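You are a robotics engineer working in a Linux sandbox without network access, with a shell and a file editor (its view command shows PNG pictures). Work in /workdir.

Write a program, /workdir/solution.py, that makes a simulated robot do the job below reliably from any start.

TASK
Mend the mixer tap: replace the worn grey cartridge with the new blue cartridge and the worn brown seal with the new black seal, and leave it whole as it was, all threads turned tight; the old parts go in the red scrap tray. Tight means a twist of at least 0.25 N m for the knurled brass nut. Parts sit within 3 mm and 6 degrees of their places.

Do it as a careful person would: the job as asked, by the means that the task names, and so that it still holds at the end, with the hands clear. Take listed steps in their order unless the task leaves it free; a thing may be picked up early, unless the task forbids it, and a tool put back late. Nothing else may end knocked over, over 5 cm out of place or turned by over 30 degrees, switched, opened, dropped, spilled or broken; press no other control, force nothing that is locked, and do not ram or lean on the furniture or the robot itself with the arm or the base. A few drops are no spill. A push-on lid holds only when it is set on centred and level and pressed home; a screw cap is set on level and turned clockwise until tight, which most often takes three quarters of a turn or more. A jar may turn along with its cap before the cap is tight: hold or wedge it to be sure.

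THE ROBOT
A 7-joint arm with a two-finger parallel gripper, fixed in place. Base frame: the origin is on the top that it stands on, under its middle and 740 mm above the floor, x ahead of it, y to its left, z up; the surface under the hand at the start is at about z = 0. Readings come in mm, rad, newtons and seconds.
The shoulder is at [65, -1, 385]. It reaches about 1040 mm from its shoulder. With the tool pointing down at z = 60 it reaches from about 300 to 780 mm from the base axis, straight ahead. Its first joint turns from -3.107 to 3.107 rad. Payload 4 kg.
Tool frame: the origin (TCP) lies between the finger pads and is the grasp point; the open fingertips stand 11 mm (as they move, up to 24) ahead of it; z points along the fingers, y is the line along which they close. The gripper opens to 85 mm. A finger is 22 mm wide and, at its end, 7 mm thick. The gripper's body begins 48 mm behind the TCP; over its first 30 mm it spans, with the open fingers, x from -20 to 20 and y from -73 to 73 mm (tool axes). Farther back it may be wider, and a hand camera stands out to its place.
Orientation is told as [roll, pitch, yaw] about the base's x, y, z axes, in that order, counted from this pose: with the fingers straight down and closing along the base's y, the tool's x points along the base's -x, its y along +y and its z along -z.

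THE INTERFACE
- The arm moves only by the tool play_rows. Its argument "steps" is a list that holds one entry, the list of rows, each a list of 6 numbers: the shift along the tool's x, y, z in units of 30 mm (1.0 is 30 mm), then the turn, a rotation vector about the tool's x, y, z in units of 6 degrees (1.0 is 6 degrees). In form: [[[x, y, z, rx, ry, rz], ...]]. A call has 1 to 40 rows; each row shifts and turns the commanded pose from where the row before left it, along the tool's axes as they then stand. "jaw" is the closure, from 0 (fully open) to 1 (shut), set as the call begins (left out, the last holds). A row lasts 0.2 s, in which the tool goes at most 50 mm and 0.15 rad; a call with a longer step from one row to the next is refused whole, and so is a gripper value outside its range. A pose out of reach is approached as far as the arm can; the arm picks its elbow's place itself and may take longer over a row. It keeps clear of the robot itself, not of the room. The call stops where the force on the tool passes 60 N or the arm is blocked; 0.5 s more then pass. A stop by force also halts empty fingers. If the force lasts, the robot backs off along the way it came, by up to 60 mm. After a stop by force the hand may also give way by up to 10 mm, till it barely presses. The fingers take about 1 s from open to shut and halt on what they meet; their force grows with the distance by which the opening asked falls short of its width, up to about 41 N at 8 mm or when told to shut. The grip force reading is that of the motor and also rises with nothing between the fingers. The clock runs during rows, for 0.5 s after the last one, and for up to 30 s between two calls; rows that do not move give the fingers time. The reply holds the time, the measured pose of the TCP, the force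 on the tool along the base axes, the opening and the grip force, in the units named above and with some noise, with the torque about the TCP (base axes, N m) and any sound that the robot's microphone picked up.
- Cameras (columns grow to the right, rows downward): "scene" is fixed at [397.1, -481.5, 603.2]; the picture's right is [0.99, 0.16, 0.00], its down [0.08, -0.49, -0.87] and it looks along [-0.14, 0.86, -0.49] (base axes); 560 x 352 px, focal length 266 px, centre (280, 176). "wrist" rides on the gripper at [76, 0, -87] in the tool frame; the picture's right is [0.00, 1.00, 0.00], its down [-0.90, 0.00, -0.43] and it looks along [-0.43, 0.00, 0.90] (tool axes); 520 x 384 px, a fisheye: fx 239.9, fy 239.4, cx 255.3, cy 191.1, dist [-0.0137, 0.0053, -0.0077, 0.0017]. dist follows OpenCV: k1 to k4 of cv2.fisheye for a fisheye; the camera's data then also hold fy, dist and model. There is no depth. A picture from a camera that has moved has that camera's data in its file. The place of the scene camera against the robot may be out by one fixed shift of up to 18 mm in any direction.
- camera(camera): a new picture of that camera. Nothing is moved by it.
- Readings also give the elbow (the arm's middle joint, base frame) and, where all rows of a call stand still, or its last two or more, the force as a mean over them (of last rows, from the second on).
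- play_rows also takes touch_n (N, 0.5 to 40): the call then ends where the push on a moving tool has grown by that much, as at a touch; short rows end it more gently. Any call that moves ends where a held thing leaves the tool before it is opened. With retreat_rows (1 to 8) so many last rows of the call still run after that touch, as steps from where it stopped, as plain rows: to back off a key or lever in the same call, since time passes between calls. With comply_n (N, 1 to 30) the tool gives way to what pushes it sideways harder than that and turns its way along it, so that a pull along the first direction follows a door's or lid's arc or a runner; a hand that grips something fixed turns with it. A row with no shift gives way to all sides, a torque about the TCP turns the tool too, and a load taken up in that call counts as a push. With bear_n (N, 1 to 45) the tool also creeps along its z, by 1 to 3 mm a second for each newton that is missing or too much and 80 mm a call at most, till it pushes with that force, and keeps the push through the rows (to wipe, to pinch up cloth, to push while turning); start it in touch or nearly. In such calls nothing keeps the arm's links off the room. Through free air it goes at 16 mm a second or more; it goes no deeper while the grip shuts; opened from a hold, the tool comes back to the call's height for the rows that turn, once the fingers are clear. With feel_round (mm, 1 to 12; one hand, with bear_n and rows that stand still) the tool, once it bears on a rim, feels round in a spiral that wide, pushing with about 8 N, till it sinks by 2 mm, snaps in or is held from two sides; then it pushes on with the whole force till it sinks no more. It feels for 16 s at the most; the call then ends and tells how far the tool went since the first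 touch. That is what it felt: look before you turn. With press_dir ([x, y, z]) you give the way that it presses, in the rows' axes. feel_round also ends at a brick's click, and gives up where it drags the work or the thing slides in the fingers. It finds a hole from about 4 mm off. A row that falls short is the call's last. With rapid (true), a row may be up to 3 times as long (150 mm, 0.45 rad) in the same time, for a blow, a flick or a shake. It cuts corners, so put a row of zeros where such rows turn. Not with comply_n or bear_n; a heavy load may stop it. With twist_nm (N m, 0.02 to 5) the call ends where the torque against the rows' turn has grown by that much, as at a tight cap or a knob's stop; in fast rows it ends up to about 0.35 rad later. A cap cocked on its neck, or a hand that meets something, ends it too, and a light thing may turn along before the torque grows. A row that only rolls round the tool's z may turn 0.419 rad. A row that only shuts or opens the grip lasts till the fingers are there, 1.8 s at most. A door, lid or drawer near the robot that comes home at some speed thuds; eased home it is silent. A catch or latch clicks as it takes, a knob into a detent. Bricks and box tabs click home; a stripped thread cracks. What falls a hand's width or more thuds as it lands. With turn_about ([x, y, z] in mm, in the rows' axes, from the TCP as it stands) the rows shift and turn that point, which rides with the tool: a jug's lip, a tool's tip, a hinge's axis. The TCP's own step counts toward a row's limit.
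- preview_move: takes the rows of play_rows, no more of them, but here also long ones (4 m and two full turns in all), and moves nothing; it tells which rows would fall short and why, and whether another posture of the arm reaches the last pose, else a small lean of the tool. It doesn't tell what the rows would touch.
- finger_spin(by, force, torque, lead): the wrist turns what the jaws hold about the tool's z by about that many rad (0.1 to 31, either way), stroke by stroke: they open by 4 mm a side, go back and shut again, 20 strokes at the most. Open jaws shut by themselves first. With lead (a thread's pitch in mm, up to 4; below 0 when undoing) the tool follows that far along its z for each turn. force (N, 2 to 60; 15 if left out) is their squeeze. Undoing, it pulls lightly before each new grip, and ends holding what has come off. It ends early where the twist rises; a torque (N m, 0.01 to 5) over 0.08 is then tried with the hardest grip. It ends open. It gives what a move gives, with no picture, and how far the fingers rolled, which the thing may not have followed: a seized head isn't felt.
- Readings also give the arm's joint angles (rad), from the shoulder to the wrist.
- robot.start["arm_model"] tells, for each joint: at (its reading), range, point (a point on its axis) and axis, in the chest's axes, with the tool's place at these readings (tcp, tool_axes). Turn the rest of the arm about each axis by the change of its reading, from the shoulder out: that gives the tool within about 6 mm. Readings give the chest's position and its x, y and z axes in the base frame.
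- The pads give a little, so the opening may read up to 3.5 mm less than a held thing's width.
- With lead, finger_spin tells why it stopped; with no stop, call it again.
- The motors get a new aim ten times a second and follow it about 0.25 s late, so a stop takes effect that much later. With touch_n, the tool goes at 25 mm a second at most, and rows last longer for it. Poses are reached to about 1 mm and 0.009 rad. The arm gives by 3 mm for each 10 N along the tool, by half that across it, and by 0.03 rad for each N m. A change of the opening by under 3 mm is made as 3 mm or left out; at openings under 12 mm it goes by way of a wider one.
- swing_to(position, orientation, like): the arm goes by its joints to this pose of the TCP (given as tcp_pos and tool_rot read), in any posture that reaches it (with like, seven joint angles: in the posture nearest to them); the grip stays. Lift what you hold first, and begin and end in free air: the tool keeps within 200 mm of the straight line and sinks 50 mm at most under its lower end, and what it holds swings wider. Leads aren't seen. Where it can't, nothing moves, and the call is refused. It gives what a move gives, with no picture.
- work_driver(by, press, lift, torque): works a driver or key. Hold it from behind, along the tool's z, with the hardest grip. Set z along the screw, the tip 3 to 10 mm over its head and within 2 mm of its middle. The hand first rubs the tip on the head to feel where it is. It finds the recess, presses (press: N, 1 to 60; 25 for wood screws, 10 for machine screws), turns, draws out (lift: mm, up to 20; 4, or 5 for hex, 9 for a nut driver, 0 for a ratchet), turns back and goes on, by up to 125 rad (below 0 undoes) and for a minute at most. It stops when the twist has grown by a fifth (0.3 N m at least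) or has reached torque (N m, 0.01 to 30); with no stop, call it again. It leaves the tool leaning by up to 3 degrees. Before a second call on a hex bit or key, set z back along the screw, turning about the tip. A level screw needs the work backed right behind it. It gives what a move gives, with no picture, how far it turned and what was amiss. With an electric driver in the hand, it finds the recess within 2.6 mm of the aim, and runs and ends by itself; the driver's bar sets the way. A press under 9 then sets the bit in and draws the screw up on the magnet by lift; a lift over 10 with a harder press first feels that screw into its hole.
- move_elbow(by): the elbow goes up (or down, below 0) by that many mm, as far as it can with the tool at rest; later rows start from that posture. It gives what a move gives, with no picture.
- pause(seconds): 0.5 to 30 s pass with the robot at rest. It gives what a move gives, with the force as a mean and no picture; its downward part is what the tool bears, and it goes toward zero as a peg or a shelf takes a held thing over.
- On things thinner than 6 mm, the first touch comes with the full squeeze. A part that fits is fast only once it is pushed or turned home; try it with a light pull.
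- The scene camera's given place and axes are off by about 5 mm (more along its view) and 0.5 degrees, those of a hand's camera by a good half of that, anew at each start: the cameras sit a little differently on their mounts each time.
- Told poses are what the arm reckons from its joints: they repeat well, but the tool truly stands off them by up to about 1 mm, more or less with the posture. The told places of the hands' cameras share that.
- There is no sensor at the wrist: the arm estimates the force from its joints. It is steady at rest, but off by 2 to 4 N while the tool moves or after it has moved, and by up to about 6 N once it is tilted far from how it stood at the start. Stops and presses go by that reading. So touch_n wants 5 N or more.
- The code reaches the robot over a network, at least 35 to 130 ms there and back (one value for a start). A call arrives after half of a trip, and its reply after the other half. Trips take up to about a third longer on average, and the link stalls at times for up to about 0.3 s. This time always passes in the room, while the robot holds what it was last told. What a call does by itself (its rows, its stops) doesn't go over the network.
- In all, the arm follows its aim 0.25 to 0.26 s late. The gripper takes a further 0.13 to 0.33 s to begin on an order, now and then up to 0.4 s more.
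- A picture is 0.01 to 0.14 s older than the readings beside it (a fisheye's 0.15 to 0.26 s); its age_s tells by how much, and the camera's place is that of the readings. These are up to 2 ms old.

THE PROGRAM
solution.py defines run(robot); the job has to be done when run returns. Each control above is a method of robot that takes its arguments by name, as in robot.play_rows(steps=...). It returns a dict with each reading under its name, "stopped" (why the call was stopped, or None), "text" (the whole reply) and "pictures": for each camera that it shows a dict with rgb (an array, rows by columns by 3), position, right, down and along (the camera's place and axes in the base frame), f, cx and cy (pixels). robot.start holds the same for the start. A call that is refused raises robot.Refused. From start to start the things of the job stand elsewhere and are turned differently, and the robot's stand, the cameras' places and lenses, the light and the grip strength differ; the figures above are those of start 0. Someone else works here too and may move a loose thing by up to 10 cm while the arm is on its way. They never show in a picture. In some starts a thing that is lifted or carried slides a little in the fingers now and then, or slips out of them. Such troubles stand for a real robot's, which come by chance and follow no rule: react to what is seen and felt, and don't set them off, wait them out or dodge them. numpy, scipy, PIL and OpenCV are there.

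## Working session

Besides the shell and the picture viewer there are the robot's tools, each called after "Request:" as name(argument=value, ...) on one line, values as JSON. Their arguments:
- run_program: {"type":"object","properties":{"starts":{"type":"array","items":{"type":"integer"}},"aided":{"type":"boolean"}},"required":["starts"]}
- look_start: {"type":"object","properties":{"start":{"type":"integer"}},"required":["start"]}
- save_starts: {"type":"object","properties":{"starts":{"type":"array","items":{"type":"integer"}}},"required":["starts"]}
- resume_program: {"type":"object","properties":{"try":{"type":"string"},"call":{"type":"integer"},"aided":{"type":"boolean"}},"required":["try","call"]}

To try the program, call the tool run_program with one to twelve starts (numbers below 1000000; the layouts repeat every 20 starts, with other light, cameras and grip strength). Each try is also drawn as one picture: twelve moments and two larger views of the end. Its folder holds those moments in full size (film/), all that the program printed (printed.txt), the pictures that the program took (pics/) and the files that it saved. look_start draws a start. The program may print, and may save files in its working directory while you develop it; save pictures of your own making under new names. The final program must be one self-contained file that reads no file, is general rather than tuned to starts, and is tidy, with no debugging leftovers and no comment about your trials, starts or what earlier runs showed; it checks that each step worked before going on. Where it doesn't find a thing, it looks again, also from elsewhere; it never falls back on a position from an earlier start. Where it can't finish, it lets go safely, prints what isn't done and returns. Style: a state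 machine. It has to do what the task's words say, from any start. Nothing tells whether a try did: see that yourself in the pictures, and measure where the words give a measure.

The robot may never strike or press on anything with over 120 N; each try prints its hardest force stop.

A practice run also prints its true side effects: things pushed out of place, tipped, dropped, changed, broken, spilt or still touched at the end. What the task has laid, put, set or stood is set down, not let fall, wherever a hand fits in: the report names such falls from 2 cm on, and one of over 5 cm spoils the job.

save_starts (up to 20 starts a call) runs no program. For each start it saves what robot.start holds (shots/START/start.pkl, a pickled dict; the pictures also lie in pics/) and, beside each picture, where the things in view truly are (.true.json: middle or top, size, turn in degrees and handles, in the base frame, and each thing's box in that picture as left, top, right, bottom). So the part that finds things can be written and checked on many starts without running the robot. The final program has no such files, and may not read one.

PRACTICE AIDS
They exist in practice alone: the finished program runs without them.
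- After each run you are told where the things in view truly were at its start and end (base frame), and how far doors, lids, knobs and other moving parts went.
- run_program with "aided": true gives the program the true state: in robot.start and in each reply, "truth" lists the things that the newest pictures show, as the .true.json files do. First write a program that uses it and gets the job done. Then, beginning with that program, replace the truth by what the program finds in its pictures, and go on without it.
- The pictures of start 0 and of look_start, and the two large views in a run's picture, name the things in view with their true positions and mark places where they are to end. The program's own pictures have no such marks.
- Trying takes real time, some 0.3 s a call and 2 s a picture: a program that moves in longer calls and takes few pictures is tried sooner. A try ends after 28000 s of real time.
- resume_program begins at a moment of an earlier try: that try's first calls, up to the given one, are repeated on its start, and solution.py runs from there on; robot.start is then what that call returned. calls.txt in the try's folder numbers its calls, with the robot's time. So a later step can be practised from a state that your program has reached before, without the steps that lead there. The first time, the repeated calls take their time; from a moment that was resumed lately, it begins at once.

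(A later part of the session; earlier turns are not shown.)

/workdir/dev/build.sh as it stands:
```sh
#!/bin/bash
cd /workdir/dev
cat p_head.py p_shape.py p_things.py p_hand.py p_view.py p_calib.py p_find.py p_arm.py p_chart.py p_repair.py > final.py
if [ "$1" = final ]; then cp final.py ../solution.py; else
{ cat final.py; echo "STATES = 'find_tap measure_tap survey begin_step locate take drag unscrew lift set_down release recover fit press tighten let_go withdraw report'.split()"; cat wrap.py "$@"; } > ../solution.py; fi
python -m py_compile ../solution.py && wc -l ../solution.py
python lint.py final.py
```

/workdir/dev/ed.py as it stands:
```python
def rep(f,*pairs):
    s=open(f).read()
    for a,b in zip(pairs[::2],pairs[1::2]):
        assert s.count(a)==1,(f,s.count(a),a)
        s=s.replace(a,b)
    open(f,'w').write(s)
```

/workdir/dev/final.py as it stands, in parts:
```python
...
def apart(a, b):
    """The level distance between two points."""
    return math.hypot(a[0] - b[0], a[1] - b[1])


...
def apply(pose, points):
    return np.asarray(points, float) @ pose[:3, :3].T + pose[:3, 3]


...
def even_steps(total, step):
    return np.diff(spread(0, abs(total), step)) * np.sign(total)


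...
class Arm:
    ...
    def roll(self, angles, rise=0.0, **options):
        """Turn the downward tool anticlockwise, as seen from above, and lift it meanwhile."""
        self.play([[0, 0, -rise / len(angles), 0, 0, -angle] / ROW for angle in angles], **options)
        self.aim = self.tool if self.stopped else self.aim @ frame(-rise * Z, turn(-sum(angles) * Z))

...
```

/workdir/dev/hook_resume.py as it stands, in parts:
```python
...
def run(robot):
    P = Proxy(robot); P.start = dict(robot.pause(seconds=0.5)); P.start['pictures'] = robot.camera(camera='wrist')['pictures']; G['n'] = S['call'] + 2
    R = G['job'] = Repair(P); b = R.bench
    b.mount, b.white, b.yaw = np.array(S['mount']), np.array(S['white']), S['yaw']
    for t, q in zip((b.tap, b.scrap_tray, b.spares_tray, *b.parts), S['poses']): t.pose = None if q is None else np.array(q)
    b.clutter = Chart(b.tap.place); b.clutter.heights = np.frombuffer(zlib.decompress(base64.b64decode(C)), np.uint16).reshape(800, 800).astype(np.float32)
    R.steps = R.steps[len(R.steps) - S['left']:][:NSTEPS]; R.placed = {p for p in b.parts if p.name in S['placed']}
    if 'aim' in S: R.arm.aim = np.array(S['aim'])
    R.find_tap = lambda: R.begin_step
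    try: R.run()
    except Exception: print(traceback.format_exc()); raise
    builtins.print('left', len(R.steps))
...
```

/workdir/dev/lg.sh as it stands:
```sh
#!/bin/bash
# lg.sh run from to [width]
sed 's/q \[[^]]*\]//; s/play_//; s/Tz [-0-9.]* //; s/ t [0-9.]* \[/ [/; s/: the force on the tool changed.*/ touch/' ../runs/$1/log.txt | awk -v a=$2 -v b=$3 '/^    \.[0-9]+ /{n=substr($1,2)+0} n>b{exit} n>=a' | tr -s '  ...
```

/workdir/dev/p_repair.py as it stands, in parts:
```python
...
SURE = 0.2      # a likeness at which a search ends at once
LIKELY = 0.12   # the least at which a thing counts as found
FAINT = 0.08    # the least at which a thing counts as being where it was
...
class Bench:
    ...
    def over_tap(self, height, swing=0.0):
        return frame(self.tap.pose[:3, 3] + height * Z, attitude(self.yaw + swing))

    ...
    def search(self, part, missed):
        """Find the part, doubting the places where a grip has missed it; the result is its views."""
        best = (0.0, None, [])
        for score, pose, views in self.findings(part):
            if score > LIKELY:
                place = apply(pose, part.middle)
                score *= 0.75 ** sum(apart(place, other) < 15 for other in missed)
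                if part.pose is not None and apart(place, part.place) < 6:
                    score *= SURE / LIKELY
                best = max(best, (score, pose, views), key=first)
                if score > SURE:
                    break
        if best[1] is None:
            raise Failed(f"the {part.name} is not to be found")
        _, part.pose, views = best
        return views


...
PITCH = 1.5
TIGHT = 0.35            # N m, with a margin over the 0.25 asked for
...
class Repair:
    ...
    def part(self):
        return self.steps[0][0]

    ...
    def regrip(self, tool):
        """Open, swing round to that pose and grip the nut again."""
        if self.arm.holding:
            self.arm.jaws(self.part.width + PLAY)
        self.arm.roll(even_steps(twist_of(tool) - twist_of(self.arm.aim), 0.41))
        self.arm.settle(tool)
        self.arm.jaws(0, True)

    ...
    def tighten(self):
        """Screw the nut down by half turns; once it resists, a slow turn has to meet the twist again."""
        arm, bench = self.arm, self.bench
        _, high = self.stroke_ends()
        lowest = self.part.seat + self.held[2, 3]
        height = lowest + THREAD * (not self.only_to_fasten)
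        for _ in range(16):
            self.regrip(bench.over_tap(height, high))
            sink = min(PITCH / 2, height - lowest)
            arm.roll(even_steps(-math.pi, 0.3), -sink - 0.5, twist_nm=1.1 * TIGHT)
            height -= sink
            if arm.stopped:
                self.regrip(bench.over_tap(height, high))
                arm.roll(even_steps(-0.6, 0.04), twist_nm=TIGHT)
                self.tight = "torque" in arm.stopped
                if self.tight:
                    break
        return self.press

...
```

```bash
cd /workdir/dev; head -2 ../runs/095_start447/calls.txt; tail -1 ../runs/095_start447/calls.txt; sed -n 62,96p p_find.py; cat > e22.py <<'E'
from ed import rep
rep('p_repair.py',
'''        """Screw the nut down by half turns; once it resists, a slow turn has to meet the twist again."""
''', '''        """Screw the nut down; once it resists, a slow turn has to meet the twist again.

        Some strokes are quarter turns, so that the next grip squares a nut that sits cocked.
        """
''',
'''        for _ in range(16):
            self.regrip(bench.over_tap(height, high))
            sink = min(PITCH / 2, height - lowest)
            arm.roll(even_steps(-math.pi, 0.3), -sink - 0.5, twist_nm=1.1 * TIGHT)
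''', '''        for turns in [0.25, 0.5, 0.5, 0.5, 0.5] * 4:
            self.regrip(bench.over_tap(height, high))
            sink = min(turns * PITCH, height - lowest)
            arm.roll(even_steps(-turns * math.tau, 0.3), -sink - 0.5, twist_nm=1.1 * TIGHT)
''',
'''            if score > LIKELY:
                place = apply(pose, part.middle)
                score *= 0.75 ** sum(apart(place, other) < 15 for other in missed)
                if part.pose is not None and apart(place, part.place) < 6:
                    score *= SURE / LIKELY
                best = max(best, (score, pose, views), key=first)
                if score > SURE:
                    break
''', '''            if score < FAINT:
                continue
            place = apply(pose, part.middle)
            if part.pose is not None and apart(place, part.place) < 6:
                score *= SURE / LIKELY
            if score > LIKELY:
                score *= 0.75 ** sum(apart(place, other) < 15 for other in missed)
                best = max(best, (score, pose, views), key=first)
            if score > SURE:
                break
''')
E
python e22.py; sed -i 's/    R.find_tap = lambda: R.begin_step/    R.find_tap = lambda: R.tighten; R.held = frame([0, 0, 7 + fingertips(45)], DOWN); R.arm.holding = True; R.grip = Grip(R.arm.tool, 16 * Z, 45, Z)/' hook_resume.py; ./build.sh hook_resume.py
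```

```text
1 1.2 s play_rows
2 2.0 s play_rows
756 1161.5 s play_rows
    colour, rests = view.mask(*thing.colours), list(thing.rests(ups))
    found = [slide_to_match(thing, view, colour, shifted(rest, spot), reach)
             for spot in spots for rest in rests]
    return sorted(found, key=lambda item: -item[0])


def distinct(thing, found, count, distance, angle=math.pi):
    """The first so many of the candidates that differ from all before them in place or tilt."""
    kept = []
    for score, pose in found:
        if len(kept) < count and all(
                apart(apply(pose, thing.middle), apply(other, thing.middle)) > distance
                or angle_between(pose[:3, 2], other[:3, 2]) > angle for _, other in kept):
            kept.append((score, pose))
    return kept


def likely_spots(thing, view, chart=None):
    """The places where the picture has a patch of the thing's size and colour, and the chart none."""
    cell, steps = 5, np.arange(-140, 141)
    points = view.eye * [1, 1, 0] + grid(steps * cell, steps * cell, [thing.middle[2] / 2])
    colour = sample(view.mask(*thing.colours), view.project(points))
    colour = (colour * (chart.at(points) == 0 if chart else 1)).reshape(len(steps), -1)
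    patch = blur(colour, 0.6 * thing.radius / cell) - blur(colour, 1.2 * thing.radius / cell)
    peaks = (patch == cv2.dilate(patch, np.ones((7, 7)))) & (patch > 0.02)
    return points[peaks.ravel()][np.argsort(-patch[peaks])] * [1, 1, 0]


def certainty(part, views, pose):
    """The likeness, but low unless every view that could show the part does so, and enough could."""
    scores = [max(likeness(part, [view], pose), 0.02) for view in views]
    shares = [sample(view.open, view.project(apply(pose, part.shape.hull))).mean() for view in views]
    missing = max(1.0 - sum(shares), 0.0)
    return math.exp(np.average(np.log([*scores, 0.02]), weights=[*shares, missing]))

2116 ../solution.py
unused globals set()
unused attrs set()
long lines []
```

Request:
resume_program(try="095_start447", call=597, aided=true)

```text
start 447: the program ran to its end; ended at 1004 s after 76 calls; force stops 1, the hardest at 71 N; side effects: none; picture: runs/097_start447/film.png
truly, at the start (base frame, mm): new blue cartridge middle [318.0, 236.0, 40.0], turned -13.0 degrees; new black seal middle [262.0, 249.0, 8.0], turned -13.0 degrees; chrome shroud middle [514.0, 246.0, 87.0], turned -4.0 degrees; mixer handle middle [512.0, 215.0, 119.0], turned -4.0 degrees; red scrap tray top [702.0, 214.0, 4.0], turned -4.0 degrees; tap leaflet middle [451.0, 499.0, 133.0], turned 15.0 degrees; basin mixer box middle [42.0, 538.0, 30.0], turned -1.0 degrees; spares tray middle [289.0, 243.0, 8.0], turned -13.0 degrees
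truly, at the end (base frame, mm): new blue cartridge middle [514.0, 246.0, 89.0], turned 176.0 degrees; chrome shroud middle [605.0, 100.0, 19.0], turned -4.0 degrees; mixer handle middle [428.0, 152.0, 13.0], turned 146.0 degrees; knurled brass nut middle [514.0, 246.0, 85.0], turned -77.0 degrees; worn grey cartridge middle [728.0, 203.0, 40.0], turned -4.0 degrees; worn brown seal middle [690.0, 226.0, 8.0], turned -165.0 degrees; red scrap tray top [712.0, 216.0, 4.0], turned -3.0 degrees; tap leaflet middle [451.0, 499.0, 133.0], turned 15.0 degrees; red scrap tray middle [712.0, 216.0, 8.0], turned -3.0 degrees; spares tray middle [289.0, 243.0, 8.0], turned -13.0 degrees
STOP at call 562 play_rows ['stops so far: 1, the hardest at 71 N']
left 0
```

```bash
cd /workdir/dev; ls; ./lg.sh 097_start447 555 578 220
```

```text
aided1.py
aided2.py
bak30
bak37
bak41
bak72
bak82
base.py
build.sh
c1.py
c2.py
cal.pkl
cal2.pkl
e1.py
e10.py
e11.py
e12.py
e13.py
e14.py
e15.py
e16.py
e17.py
e18.py
e19.py
e2.py
e20.py
e21.py
e22.py
e3.py
e4.py
e5.py
e6.py
e7.py
e8.py
e9.py
ed.py
ex.py
exp_press.py
fallen.pkl
final.py
final_086.py
fr.py
hook_cycle.py
hook_drag.py
hook_drop.py
hook_nut.py
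hook_oldhand.py
hook_resume.py
hook_ring.py
hook_spout.py
lab.py
lg.sh
lint.py
mk.sh
mkresume.py
ov.py
p_arm.py
p_calib.py
p_chart.py
p_find.py
p_hand.py
p_head.py
p_repair.py
p_shape.py
p_things.py
p_view.py
parts0.py
q1.py
q2.py
q3.py
s.py
shapes0.py
sim.py
t1.py
t10.py
t11.py
t12.py
t13.py
t14.py
t15.py
t16.py
t17.py
t2.py
t3.py
t4.py
t5.py
t6.py
t7.py
t8.py
t9.py
tools.py
u1.py
u2.py
u3.py
u4.py
v1.py
v2.py
vis0.py
w1.py
w2.py
w3.py
w4.py
w5.py
w6.py
wrap.py
x1.py
x10.py
x11.py
x2.py
x3.py
x4.py
x5.py
x6.py
x7.py
x8.py
x9.py
y1.py
y2.py
y3.py
z1.py
z2.py
z3.py
z4.py
z5.py
z6.py
 .560 1 {'jaw': 0.31} [ 0.9 -1.4 107. ] L0.1 F [-0.7, -0.5, 0.8] w 59.1 
 .561 8 [ 1.6 -1. 106.4] L0.2 F [-1.8, -1.7, -1.3] w 59.1 
FORCESTOP clock: 884.1; tcp_pos: [517.9, 247.5, 77.0]; tool_rot: [0.028, 0.016, -1.635]; ft_force: [-2.6, -3.0, 3.6]; ft_torque: [0.05, -0.01, 0.2]; width: 59.5; finger_force: 0.2; joint angles: [0.016, 1.127, -0.867, 1.
 .562 3 [ 4.3 1.2 77. ] L1.8 F [-2.6, -3.0, 3.6] w 59.5 stopped in row 3: the force on the tool passed its limit at 71 N (the 
 .563 1 [ 0.5 0. 98.3] L0.3 F [-0.6, -1.2, -2.0] w 59.1 
 .564 1 [ 0.2 -0.4 103.9] L0.2 F [-1.4, -1.4, -1.6] w 59.1 
 .565 1 {'jaw': 1.0} [ 0.3 -0.4 103.7] L0.3 F [-1.2, -1.4, -1.6] w 44.1 
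 .566 6 {'twist_nm': 0.39} [ 0.4 -0.3 103.2] L0.2 F [-1.2, -2.7, 0.7] w 44.1 
 .567 1 {'jaw': 0.31} [ 0.3 -0.3 103.1] L0.2 F [-1.2, -2.9, -1.3] w 59.1 
 .568 4 [ -0.7 0.3 102.5] L0.2 F [-1.8, -3.0, -0.7] w 59.1 
 .569 1 [ -0.5 0.4 102.7] L0.2 F [-1.7, -3.1, -0.7] w 59.1 
 .570 1 [ -0.4 0.3 103.5] L0.2 F [-2.1, -2.7, -1.0] w 59.1 
 .571 1 {'jaw': 1.0} [ 0.1 0.1 104. ] L0.2 F [-2.0, -1.8, -0.2] w 44.1 
 .572 11 {'twist_nm': 0.39} [ 0.4 -0.5 101.7] L0.2 F [1.1, -1.9, -0.4] w 44.1 
 .573 1 {'jaw': 0.31} [ 0.1 -0.5 102.8] L0.2 F [0.8, -1.6, -0.7] w 59.1 
 .574 8 [ 0.5 -0.2 103. ] L0.3 F [-1.1, -0.6, -1.4] w 59.1 
 .575 1 [ -0. -0.1 102.6] L0.2 F [-1.1, -0.8, -1.0] w 59.1 
 .576 1 {'jaw': 1.0} [ 0.1 -0.2 103.2] L0.3 F [-1.0, -0.5, -1.5] w 44.1 
 .577 11 {'twist_nm': 0.39} [ 0.3 -0.1 102.2] L0.2 F [1.5, -1.7, 0.5] w 44.1 
 .578 1 {'jaw': 0.31} [ 0.3 -0.1 102.3] L0.2 F [-0.3, -1.6, 0.3] w 59.1 
```

```bash
cd /workdir/dev; cat build.sh; cat p_repair.py
```

```text
#!/bin/bash
cd /workdir/dev
cat p_head.py p_shape.py p_things.py p_hand.py p_view.py p_calib.py p_find.py p_arm.py p_chart.py p_repair.py > final.py
if [ "$1" = final ]; then cp final.py ../solution.py; else
{ cat final.py; echo "STATES = 'find_tap measure_tap survey begin_step locate take drag unscrew lift set_down release recover fit press tighten let_go withdraw report'.split()"; cat wrap.py "$@"; } > ../solution.py; fi
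python -m py_compile ../solution.py && wc -l ../solution.py
python lint.py final.py


# ---------------------------------------------------------------- the workplace

SURE = 0.2      # a likeness at which a search ends at once
LIKELY = 0.12   # the least at which a thing counts as found
FAINT = 0.08    # the least at which a thing counts as being where it was
LOOSE = 46.0    # a height that clears a part which someone has moved


class Bench:
    """What is known of the workplace, and the moves and looks that rest on it."""

    def __init__(self, arm):
        self.arm = arm
        self.mount, self.white = np.zeros(6), white_of(arm.reply["pictures"]["wrist"])
        self.tap, self.parts = make_tap(), make_parts()
        self.scrap_tray, self.spares_tray = make_tray("scrap tray", "red"), make_tray("spares tray", "grey")
        self.clutter = None
        self.yaw = 0.0              # the hand's yaw for work on the tap: the camera over the spout
        self.load = np.zeros((0, 3))    # the points of what the hand holds, in the tool's frame

    def known(self, things, but=None):
        return [thing for thing in things if thing.pose is not None and thing is not but]

    def chart(self, but=None, margin=0.0):
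        things = [self.tap, self.scrap_tray, self.spares_tray, *self.parts]
        return self.clutter.including(self.known(things, but), margin)

    def floor_at(self, part, point):
        """The height of the level top (table, plate, tray or other part) that the part would lie on."""
        for other in self.known(self.parts[:3], part):
            if not self.on_tap(other) and apart(other.pose[:3, 3], point) < other.width / 2:
                return apply(other.pose, other.shape.hull)[:, 2].max()
        for thing in self.known([self.tap, self.scrap_tray, self.spares_tray]):
            corner, height = (PLATE, PLATE[2]) if thing is self.tap else (TRAY, TRAY_FLOOR)
            if (np.abs(apply(np.linalg.inv(thing.pose), point)) < corner)[:2].all():
                return height
        return 0.0

    def near_tap(self, part):
        return min(apart(part.last_seen, apply(self.tap.pose, spot)) for spot in [0 * Z, *SPOUT]) < 45

    def on_tap(self, part):
        return (part.pose is not None and part.pose[2, 3] > 45
                and apart(part.pose[:3, 3], self.tap.pose[:3, 3]) < 25)

    def in_scrap_tray(self, part):
        points = apply(relative(self.scrap_tray.pose, part.pose), part.shape.hull)
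        return (np.abs(points[:, :2]) < TRAY[:2]).all() and points[:, 2].min() < TRAY_FLOOR + 5

    def seat_of(self, part):
        return shifted(self.tap.pose, part.seat * Z)

    def over_tap(self, height, swing=0.0):
        return frame(self.tap.pose[:3, 3] + height * Z, attitude(self.yaw + swing))

    def as_in_tap(self, part):
        """The part with only those of its edges that the tap leaves to be seen."""
        shape, cartridge = part.shape.screened(self.tap.shape, -part.seat), self.parts[-2]
        if part.shape is not cartridge.shape:
            shape = shape.screened(cartridge.shape, cartridge.seat - part.seat)
        return replace(part, shape=shape)

    # ------------------------------------------------------------ moving

    def way_to(self, goal):
        """The poses to the goal over all that is in the way; a held part is kept low."""
        arm = self.arm
        margin, step = (16, 18) if arm.holding else (20, 35)
        poses = [arm.aim, *arm.line(arm.aim, goal, step)]
        if self.clutter is None:
            return [leaned_into_reach(pose) for pose in poses[1:]]
        points = np.vstack([hand_points(round(arm.opening)), self.load[:len(self.load) * arm.holding]])
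        chart = self.chart(margin=margin)
        if apart(goal[:3, 3], arm.aim[:3, 3]) > 20:
            chart.heights = np.maximum(chart.heights, LOOSE - margin)
        needed = np.array([pose[2, 3] + margin - chart.clearance(apply(pose, points)) for pose in poses])
        heights = np.maximum(maximum_filter1d(needed, 3), [pose[2, 3] for pose in poses])
        if arm.holding:
            heights[1:-1] = np.maximum(maximum_filter1d(needed, 3), min(arm.aim[2, 3], goal[2, 3]))[1:-1]
        heights = np.minimum(np.maximum.accumulate(heights), np.maximum.accumulate(heights[::-1])[::-1])
        corners = [leaned_into_reach(shifted(pose, (height - pose[2, 3]) * Z))
                   for pose, height in zip(poses, heights)]
        return [pose for start, end in zip([arm.aim, *corners], [*corners, goal])
                if not np.allclose(start, end, atol=0.02)
                for pose in arm.line(start, end, 1.3 * step, 0.148)]

    def travel(self, goal):
        """Go to the goal; where the arm gets stuck on the way, go on high up, by the joints."""
        arm = self.arm
        if not arm.holding and arm.height > 200 and arm.askew > 0.6:
            arm.raise_elbow()
        for _ in range(2):
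            if arm.follow(self.way_to(goal)) or offset(arm.tool, goal) < 10:
                return
            arm.rise()
            if arm.height > HIGH - 50:
                arm.swing(raised(goal))
        raise Stuck("the hand does not get to where it is needed")

    def draw_from_under_spout(self):
        """If the load is under the spout, raise it halfway and take it out past the spout's end."""
        (_, end, bottom), (side, root, _) = SPOUT_BOX
        x, y, z = apply(relative(self.tap.pose, self.arm.aim), self.load).T
        under = (np.abs(x) < side + 2) & (end - 2 < y) & (y < root) & (z < bottom)
        if under.any():
            self.arm.shift((bottom - z[under].max()) / 2 * Z, 5, touch_n=10)
            self.arm.shift((end - 6 - y[under].max()) * self.tap.pose[:3, 1], 5, touch_n=10)

    def lookout(self, spot, height, backs=(0,), not_along=np.zeros(3)):
        """Free poses over the spot, all at one yaw, each so far back that the camera comes nearer."""
        chart, best = self.chart(margin=12), (math.inf, None)
        from_tap = np.linalg.inv(self.tap.pose)
        patch = apply(from_tap, spot * [1, 1, 0]) + grid([-15, 0, 15], [-15, 0, 15], [10])
        for swing in np.arange(-4, 4) * math.pi / 4:
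            rotation, poses = attitude(self.yaw + swing), []
            cost = 30 * abs(swing) + 200 * abs(rotation[:, 0] @ not_along)
            for back in backs:
                pose = leaned_into_reach(frame([*spot[:2], height] - back * rotation[:, 0], rotation))
                lift = max(0.0, 12 - chart.clearance(apply(pose, hand_points(WIDE_OPEN))))
                pose = leaned_into_reach(shifted(pose, lift * Z))
                seen = self.tap.shape.in_sight(patch, apply(from_tap @ pose, CAMERA)).mean()
                cost += lift + 300 * angle_between(pose[:3, 2], -Z) - 100 * seen - 1000 * in_reach(pose)
                poses.append(pose)
            best = min(best, (cost, poses), key=first)
        return best[1]

    # ------------------------------------------------------------ looking

    def look(self, tool=None):
        """A view from that pose, or from where the hand is, without the fingers."""
        if tool is not None:
            self.travel(tool)
        view = View(self.arm.picture(), self.mount, self.white)
        return view.without(clouds(self.arm.tool, finger_boxes(self.arm.opening)))

    def look_past_load(self, spot, yaw):
        """A view of a spot on the table while the hand holds a part."""
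        rotation = attitude(yaw)
        tool = frame([*spot[:2], LOOSE + self.load[:, 2].max() + 6] - 45 * rotation[:, 0], rotation)
        points = np.vstack([self.load, hand_points(round(self.arm.opening))])
        lift = max(0.0, 16 - self.chart(margin=10).clearance(apply(leaned_into_reach(tool), points)))
        with suppress(Stuck):
            self.travel(leaned_into_reach(shifted(tool, lift * Z)))
        return self.look().without([apply(self.arm.tool, self.load)])

    def likeness_in_tap(self, part, view):
        """How well the view shows the part on its seat."""
        shown = self.as_in_tap(part)
        return likeness(shown, [view], refine(shown, [view], self.seat_of(part), (0.3, 0.3, 2, 0, 0, 0.1)))

    def is_bare(self, view, tool):
        """Whether the view shows only table or tray where the tool is to put its load down."""
        points = apply(tool, np.vstack([self.load, hand_points(round(self.arm.opening + PLAY))]))
        pixels = view.project(np.unique(np.round(points[points[:, 2] < 40] / 3) * [3, 3, 0], axis=0))
        return sample(view.open - view.mask("green", "red"), pixels).mean() < 0.06

    def looks(self, tools):
        """The views from those of the poses that the hand gets to."""
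        views = []
        for tool in tools:
            with suppress(Stuck):
                views.append(self.look(tool))
        return views

    def others(self, part, alike_only=True):
        """The clouds of points of the tap and of the other things that could be taken for the part."""
        hull = self.tap.shape.hull[self.tap.shape.hull[:, 2] > PLATE[2] + 1]
        found = [apply(self.tap.pose, hull[(hull[:, 1] < -26) == spout]) for spout in (True, False)]
        for thing in self.known([self.tap, self.scrap_tray, self.spares_tray, *self.parts], part):
            alike = set(part.colours) & set(thing.colours) or (part.flat and thing.flat)
            if alike_only and not alike:
                continue
            if thing is self.tap:
                found += clouds(thing.pose, walls(PLATE, 1) + [(head - 4, head + 4) for head in SCREWS])
            elif thing in self.parts:
                found.append(apply(thing.pose, thing.shape.hull))
            else:
                found += clouds(thing.pose, walls(TRAY))
        return found

    def follow(self, thing, view):
        """Find the thing again where it was or near there; the result tells how far it has moved."""
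        steps, reach, least = ([0], 20, SURE) if thing in self.parts else ([-70, 0, 70], 40, LIKELY)
        pose = refine(thing, [view], thing.pose, SLIDING)
        score = likeness(thing, [view], pose)
        if score < 0.25:
            floor = apply(pose, thing.shape.hull)[:, 2].min()
            spots = thing.place * [1, 1, 0] + grid(steps, steps, [floor])
            _, other = candidates(thing, view, spots, reach, [pose[2, :3]])[0]
            other = refine(thing, [view], other, SLIDING)
            if likeness(thing, [view], other) > max(1.4 * score, least):
                pose = other
            elif score < least:
                return 0.0
        moved, thing.pose = apart(pose[:3, 3], thing.pose[:3, 3]), pose
        return moved

    def examine(self, part, spot):
        """The certainty and pose of the part near a spot on the table, and the views of it.

        Unless it is plainly seen to stand on its foot or its top, it is looked at from two sides.
        """
        score, pose, views, side = 0.0, None, [], np.zeros(3)
        for backs in ((85, -10), (40, -40)):
            tools = self.lookout(spot, min(2 * part.radius, 70) + 55, backs, side)
            for view in self.looks(tools):
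                for thing in self.known([self.scrap_tray, self.spares_tray, *self.parts], part):
                    near = apart(thing.place, spot) < thing.radius + 55
                    if near and not views and not self.on_tap(thing):
                        self.follow(thing, view)
                views.append(view.without(self.others(part)))
            spot = np.array([*spot[:2], self.floor_at(part, spot)])
            score, pose = identify(part, views, [spot], 25, part.ups() + part.leans(), self.floor_at)
            if score < FAINT or self.clutter.at(apply(pose, part.middle)) > 30:
                return 0.0, None, views
            if score > 1.4 * SURE and abs(pose[2, 2]) > 0.999:
                break
            spot, side = apply(pose, part.middle), tools[0][:3, 0]
        return score, pose, views

    def examine_tap(self, part):
        """The same for a part that may be caught on the tap, at any height, or sit on the spout."""
        views = self.looks(self.lookout(self.tap.pose[:3, 3], 190, (90, -10)))
        spots = [self.tap.pose[:3, 3] + z * Z for z in spread(part.seat, STEM_TOP, 12)]
        score, pose = identify(self.as_in_tap(part), views, spots, 8, [Z, turn(0.4 * X) @ Z])
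        caught = (score * self.on_tap(replace(part, pose=pose)), pose, views)
        score, pose = identify(part, views, apply(self.tap.pose, SPOUT), 10, [Z, -Z])
        score *= (apply(pose, part.middle)[2] > 55) * (0.45 if "grey" in part.colours else 1.0)
        return max(caught, (score, pose, views), key=first)

    def glimpses(self, part, view):
        """The spots on the table at which the part seems to lie, in a wide view."""
        def possible(spot):
            return (self.clutter.at(spot) < 40 and apart(spot, view.eye) < 400
                    and 150 < apart(spot, SHOULDER) < 900)

        white = self.known([self.tap, self.spares_tray]) if "grey" in part.colours else []
        ground = self.clutter.including(white)
        spots = [spot for spot in likely_spots(part, view, ground) if possible(spot)][:10]
        for thing in white:
            spots += filter(possible, apply(thing.pose, grid([-54, -18, 18, 54], [-38, 0, 38], [0])))
        spots = [spot + self.floor_at(part, spot) * Z for spot in spots]
        found = [(score, pose) for score, pose in candidates(part, view, spots, 22, part.ups())
                 if score > 0.04 and possible(apply(pose, part.middle))]
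        return [apply(pose, part.middle) for _, pose in distinct(part, found, 3, 30)]

    def sightings(self, part, last_seen):
        """The glimpses of the part from one place after another."""
        places = [(0, -150), (250, -100), (-250, -100), (120, 30), (-120, 30), (450, -100), (-450, -100)]
        places = [apply(self.tap.pose, [x, y, 0]) for x, y in places]
        places.sort(key=lambda place: apart(place, last_seen - 100 * self.tap.pose[:3, 1]))
        tried = []
        for place in [last_seen, *places]:
            out = (place - SHOULDER) * [1, 1, 0]
            place = SHOULDER + unit(out) * np.clip(np.linalg.norm(out), 300, 680)
            for view in self.looks(self.lookout(place, 240)):
                for spot in self.glimpses(part, view.without(self.others(part))):
                    if all(apart(spot, other) > 15 for other in tried):
                        tried.append(spot)
                        yield spot

    def findings(self, part):
        """The results of looking for the part at one spot after another, first where it was."""
< truncated lines 273-525 >
... 20), spread(-300, -40, 20), [0]))
            spots = [spot for spot in spots if 330 < apart(spot, SHOULDER) < 660]
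            floor, margins = 0.0, (24, 10) if self.seated else (45, 24, 10)

        def cost_of(spot):
            x, y, _ = apply(np.linalg.inv(bench.tap.pose), spot)
            past_spout = self.seated and abs(x) < -0.7 * y
            return (apart(spot, position) + 250 * past_spout
                    + sum(10 * max(0, 70 - apart(spot, other)) for other in taken))

        spots = [(cost_of(spot), spot) for spot in spots]
        for margin in margins:
            chart = bench.chart(part, margin)
            free = [(cost, spot) for cost, spot in spots if chart.at(spot) <= floor]
            yield from set_downs(part, held, grip, free, floor, chart)

    def choose_grip(self):
        part, bench = self.part, self.bench
        yaw = self.yaws.get(part, bench.yaw) if not (part.symmetry or bench.on_tap(part)) else bench.yaw
        if part.symmetry and tilt_of(part.pose) < 0.5:
            folds = math.tau / part.symmetry
            yaw += wrap(folds * heading(relative(bench.tap.pose, part.pose)[:3, 0])) / folds
        for grip in grips(part, yaw, self.goal != SCRAP, bench.chart(part)):
            if any(offset(grip.tool, tool) < 2.8 and abs(grip.tool[:3, 1] @ tool[:3, 1]) > 0.9
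                   for tool in self.in_vain):
                continue
            plans = self.plan_set_down(relative(grip.tool, part.pose), grip, part.place)
            if self.seated or next(plans, None) is not None:
                return grip
        return None

    def depth_of(self, held):
        """How far the hand has to draw back till its fingertips are clear of the part."""
        return fingertips(0) - apply(held, self.part.shape.hull)[:, 2].min() + 12

    def take(self):
        """Grip the part, after a last look from close by."""
        part, arm, bench = self.part, self.arm, self.bench
        grip = self.choose_grip()
        if grip is None or (len(self.missed) >= 3 and not bench.on_tap(part)):
            return self.drag
        held = relative(grip.tool, part.pose)
        back = -max(self.depth_of(held), 40) * grip.tool[:3, 2]
        self.in_vain.append(grip.tool)
        arm.jaws(grip.opening)
        bench.travel(shifted(grip.tool, back))
        if angle_between(back, Z) < SQUARE:
            arm.raise_elbow()
        arm.settle(shifted(grip.tool, back))
        if not bench.on_tap(part):
            view = bench.look().without(bench.others(part))
            if likeness(part, [view], refine(part, [view], part.pose, SLIDING)) < FAINT and not self.missed:
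                self.missed.append(part.place)
                return self.locate
            pose = refine(part, [*self.views, view, view], part.pose, SLIDING)
            grip.tool = shifted(grip.tool, apply(pose, grip.point) - apply(part.pose, grip.point))
            part.pose = pose
        arm.move(grip.tool, 5, touch_n=12)
        if offset(arm.tool, grip.tool) < 3:
            arm.settle(grip.tool)
            held = relative(arm.tool, part.pose)
            arm.jaws(part.width - SQUASH if part.soft and not bench.on_tap(part) else 0, True)
            if (10 if part.soft else grip.width - 4) < arm.opening < grip.width + 2.5:
                self.grip, self.held = grip, shifted(held, -apply(held, grip.point) * Y)
                bench.load = apply(self.held, part.shape.hull)
                self.placed.discard(part)
                self.missed, self.in_vain = [], []
                if part is self.nut and bench.on_tap(part):
                    return self.tighten if self.only_to_fasten else self.unscrew
                return self.lift
            arm.jaws(grip.opening)
        arm.move(shifted(grip.tool, back))
        self.missed.append(part.place)
        return self.locate

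    def drag(self):
        """The fingers do not get round the part: draw it into the open with their tips."""
        part, arm, bench = self.part, self.arm, self.bench
        tool, shift = next(drags(part, bench.yaw, bench.chart(part)), (None, None))
        if tool is None or bench.on_tap(part):
            raise Failed(f"there is no room to grip the {part.name}")
        arm.jaws(0)
        bench.travel(shifted(tool, 15 * Z))
        arm.settle(arm.aim)
        arm.move(tool, 2, touch_n=7)
        if part.lies_flat:
            arm.shift(Z)
            arm.shift(shift, 3, touch_n=10)
        else:
            arm.bear(6)
            arm.shift(shift, 3, bear_n=6)
        arm.aim, self.missed, self.in_vain = arm.tool, [], []
        arm.shift(20 * Z, 8)
        part.pose = shifted(part.pose, shift / 2)
        return self.locate

    def regrip(self, tool):
        """Open, swing round to that pose and grip the nut again."""
        if self.arm.holding:
            self.arm.jaws(self.part.width + PLAY)
        self.arm.roll(even_steps(twist_of(tool) - twist_of(self.arm.aim), 0.41))
        self.arm.settle(tool)
        self.arm.jaws(0, True)

    def unscrew(self):
        """Undo the nut by half turns, till it follows a light pull."""
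        arm, bench = self.arm, self.bench
        low, _ = self.stroke_ends()
        self.tight = False
        height, lowest = arm.aim[2, 3], self.part.seat + self.held[2, 3]
        needed = round(2 * (lowest + THREAD - height) / PITCH) + 1 if height < lowest + THREAD - 2 else 0
        for stroke in range(needed + 6):
            if stroke >= needed:
                if arm.shift(9 * Z, 3, touch_n=14):
                    arm.roll(even_steps(twist_of(bench.over_tap(height)) - twist_of(arm.aim), 0.3), 3)
                    return self.lift
                arm.move(shifted(arm.aim, (height - arm.aim[2, 3]) * Z))
            self.regrip(bench.over_tap(height, low))
            rise = np.clip(lowest + THREAD - height, 0, PITCH / 2)
            arm.roll(even_steps(math.pi, 0.3), rise)
            height += rise
        raise Failed("the nut does not come off")

    def lift(self):
        """Draw the part off the tap, or off the table, and choose where it goes."""
        part, arm, bench = self.part, self.arm, self.bench
        to_tap = (self.goal == FITTED and self.grip.width == part.width
                  and angle_between(self.held[:3, 2], -Z) < SQUARE and abs(self.held[0, 3]) < 5)
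        bench.draw_from_under_spout()
        if to_tap:
            self.as_gripped = fit_in_hand(part, bench.look(), arm.tool, self.held, arm.opening)
        on_tap, part.pose = bench.on_tap(part), None
        if on_tap:
            drawn = arm.shift(22 * Z, 4)
            if drawn and part.soft and self.seated:
                self.grip_deeper()
            if not (drawn and arm.shift(max(0, self.entry() - (arm.aim @ self.held)[2, 3]) * Z, 8)):
                return self.release
        return self.fit if to_tap else self.set_down

    def grip_deeper(self):
        """A seal that is off its seat goes oval and would spring from the fingertips."""
        arm = self.arm
        arm.jaws(self.part.width + 9)
        arm.settle(shifted(arm.aim, -12 * Z))
        arm.jaws(self.part.width - 2 * SQUASH, True)
        self.held = shifted(self.held, -9 * Z)

    def entry(self):
        """The height at which the part's foot is clear of the tap."""
        return 7 + (self.bench.tap.shape.height if self.part in self.cartridges else STEM_TOP)

    def set_down(self):
        """Put the part on a free spot of the table, or in the scrap tray, till it touches."""
        arm, bench = self.arm, self.bench
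        position, taken = arm.aim[:3, 3], []
        for _ in range(5):
            plans = islice(self.plan_set_down(self.held, self.grip, position, taken), 40)
            tool = next((tool for tool in plans if angle_between(tool[:3, 2], -Z) < 0.3
                         or arm.can_follow(arm.line(arm.aim, tool, 200, 0.3))), None)
            if tool is None:
                raise Failed(f"there is no room to set the {self.part.name} down")
            spot = apply(tool @ self.held, self.part.middle)
            view = bench.look_past_load(spot, yaw_and_lean(tool)[0])
            if self.goal == SCRAP and bench.follow(bench.scrap_tray, view) > 4:
                continue
            if bench.is_bare(view.without(bench.others(self.part, False)), tool):
                break
            taken.append(spot)
        bench.travel(shifted(tool, 12 * Z))
        arm.move(shifted(tool, -12 * Z), 2, touch_n=7)
        arm.ease_off()
        if self.goal == SCRAP:
            self.placed.add(self.part)
        return self.release

    def release(self):
        arm = self.arm
        self.part.pose, self.yaws[self.part] = arm.tool @ self.held, yaw_and_lean(arm.aim)[0]
        arm.jaws(self.grip.width + PLAY)
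        arm.shift(-self.depth_of(self.held) * arm.aim[:3, 2], 12)
        return self.locate

    def recover(self):
        """The part has slipped out: let it come to rest and look for it from there."""
        arm = self.arm
        print(f"The {self.part.name} has slipped out of the fingers.")
        self.part.pose, self.part.lost_at = None, arm.tool[:3, 3]
        self.placed.discard(self.part)
        arm.jaws(self.grip.width + PLAY)
        arm.shift(50 * Z)
        arm.reply = arm.robot.pause(seconds=2)
        return self.locate

    # ------------------------------------------------------------ putting together

    def tool_for(self, height):
        """The tool's pose that holds the part over its seat, with its foot at that height."""
        part, bench = self.part, self.bench
        seat = shifted(bench.tap.pose, height * Z)
        held = turned(self.held, turn(turn_onto(self.held[:3, 2], -Z)), apply(self.held, part.waist * Z))
        off = wrap(bench.yaw - yaw_and_lean(seat @ np.linalg.inv(held))[0])
        swings = np.arange(-2, 3) * part.symmetry if part.symmetry else [off]
        tools = [seat @ frame(rotation=turn(swing * Z)) @ np.linalg.inv(held) for swing in swings]
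        tool = min(tools, key=lambda tool: (not in_reach(tool), abs(wrap(yaw_and_lean(tool)[0] - bench.yaw))))
        return frame(tool[:3, 3], attitude(yaw_and_lean(tool)[0]))

    def fit(self):
        """Lower the part into the tap, if it has not slid and the part that it covers is still there."""
        part, arm, bench = self.part, self.arm, self.bench
        bench.travel(self.tool_for(self.entry()))
        view = bench.look()
        past_load = view.without([apply(arm.tool, bench.load)])
        if part in self.covers and bench.likeness_in_tap(self.covers[part], past_load) < FAINT:
            self.amiss = self.covers.pop(part)
            return self.set_down
        before, clear = self.as_gripped
        now, score = fit_in_hand(part, view, arm.tool, self.held, arm.opening)
        if (abs(now[0] - before[0]) > 1.8 or score < 0.35 * clear) and self.slides < 2:
            self.slides += 1
            return self.set_down
        if part in self.cartridges:
            self.held = self.held @ frame(rotation=turn((now[2] + before[2]) / 2 * Z))
        arm.settle(self.tool_for(self.entry()), 0.45)
        home = self.tool_for(part.seat + THREAD * (part is self.nut))[2, 3]
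        threaded = home + (NECK_TOP - 3 - part.seat if part.flat else 5)
        for width in (2, 3, 4):
            arm.feel_down(home, 3)
            if arm.height > home + 1.5:
                arm.bear(PUSH, feel_round=width)
            if arm.height > home + 1.5 and part.symmetry:
                arm.bear(12, np.repeat([0.03, -0.03, 0.03], [4, 8, 4]))
            if arm.height < threaded:
                arm.ease_off()
                return self.tighten if part is self.nut else self.press
        arm.move(self.tool_for(self.entry()), 5)
        return self.set_down

    def tighten(self):
        """Screw the nut down; once it resists, a slow turn has to meet the twist again.

        Some strokes are quarter turns, so that the next grip squares a nut that sits cocked.
        """
        arm, bench = self.arm, self.bench
        _, high = self.stroke_ends()
        lowest = self.part.seat + self.held[2, 3]
        height = lowest + THREAD * (not self.only_to_fasten)
        for turns in [0.25, 0.5, 0.5, 0.5, 0.5] * 4:
            self.regrip(bench.over_tap(height, high))
            sink = min(turns * PITCH, height - lowest)
            arm.roll(even_steps(-turns * math.tau, 0.3), -sink - 0.5, twist_nm=1.1 * TIGHT)
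            height -= sink
            if arm.stopped:
                self.regrip(bench.over_tap(height, high))
                arm.roll(even_steps(-0.6, 0.04), twist_nm=TIGHT)
                self.tight = "torque" in arm.stopped
                if self.tight:
                    break
        return self.press

    def press(self):
        """Feel with the fingertips whether the part is at its height, and press it home if need be.

        They keep well outside a part's hole, at whose edge they could wedge. A seal may spread
        them and let them slide past; then they come closer together the next time.
        """
        part, arm, bench = self.part, self.arm, self.bench
        opening = 0 if part.symmetry else min(part.width - 7, 30) - 2 * part.soft * (self.presses % 2)
        home = part.top + fingertips(opening)
        part.pose = bench.seat_of(part)
        self.presses += 1
        arm.jaws(part.width + PLAY)
        arm.aim = arm.tool
        arm.move(bench.over_tap(max(home + 8, STEM_TOP + 20)), 12)
        arm.jaws(opening)
        arm.settle(arm.aim)
        arm.feel_down(home, 6)
        for force, anyway in ((PUSH, part.soft), (2 * PUSH, part.soft), (3 * PUSH, False)):
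            if anyway or (arm.height > home + 0.8 and part is not self.nut):
                arm.bear(force, [0] * 8)
        self.placed.discard(part)
        if (-3.5 < arm.height - home < 1.8 and arm.opening < part.width - 3
                and (self.tight or part is not self.nut)):
            self.placed.add(part)
        arm.ease_off()
        arm.shift(1.5 * Z)
        arm.jaws(WIDE_OPEN)
        arm.aim = arm.tool
        arm.move(bench.over_tap(170), 12)
        return self.locate

    # ------------------------------------------------------------ the end

    def let_go(self):
        """Lower what is still held till it touches, and open the fingers."""
        arm = self.arm
        if arm.holding:
            arm.holding = False
            arm.shift(-arm.aim[2, 3] * Z, 5, touch_n=8)
            arm.ease_off()
            arm.jaws(self.grip.width + PLAY)
            arm.shift(-self.depth_of(self.held) * arm.aim[:3, 2], 12)
        return self.withdraw

    def withdraw(self):
        self.arm.rise()
        return self.report

    def report(self):
        left = [f"{part.name} {goal}" for part, goal in dict.fromkeys(self.steps)
                if goal != SCRAP or part not in self.placed or part is self.part]
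        print(f"Not done: {'; '.join(left)}." if left else "The tap is mended.")


def run(robot):
    Repair(robot).run()
```

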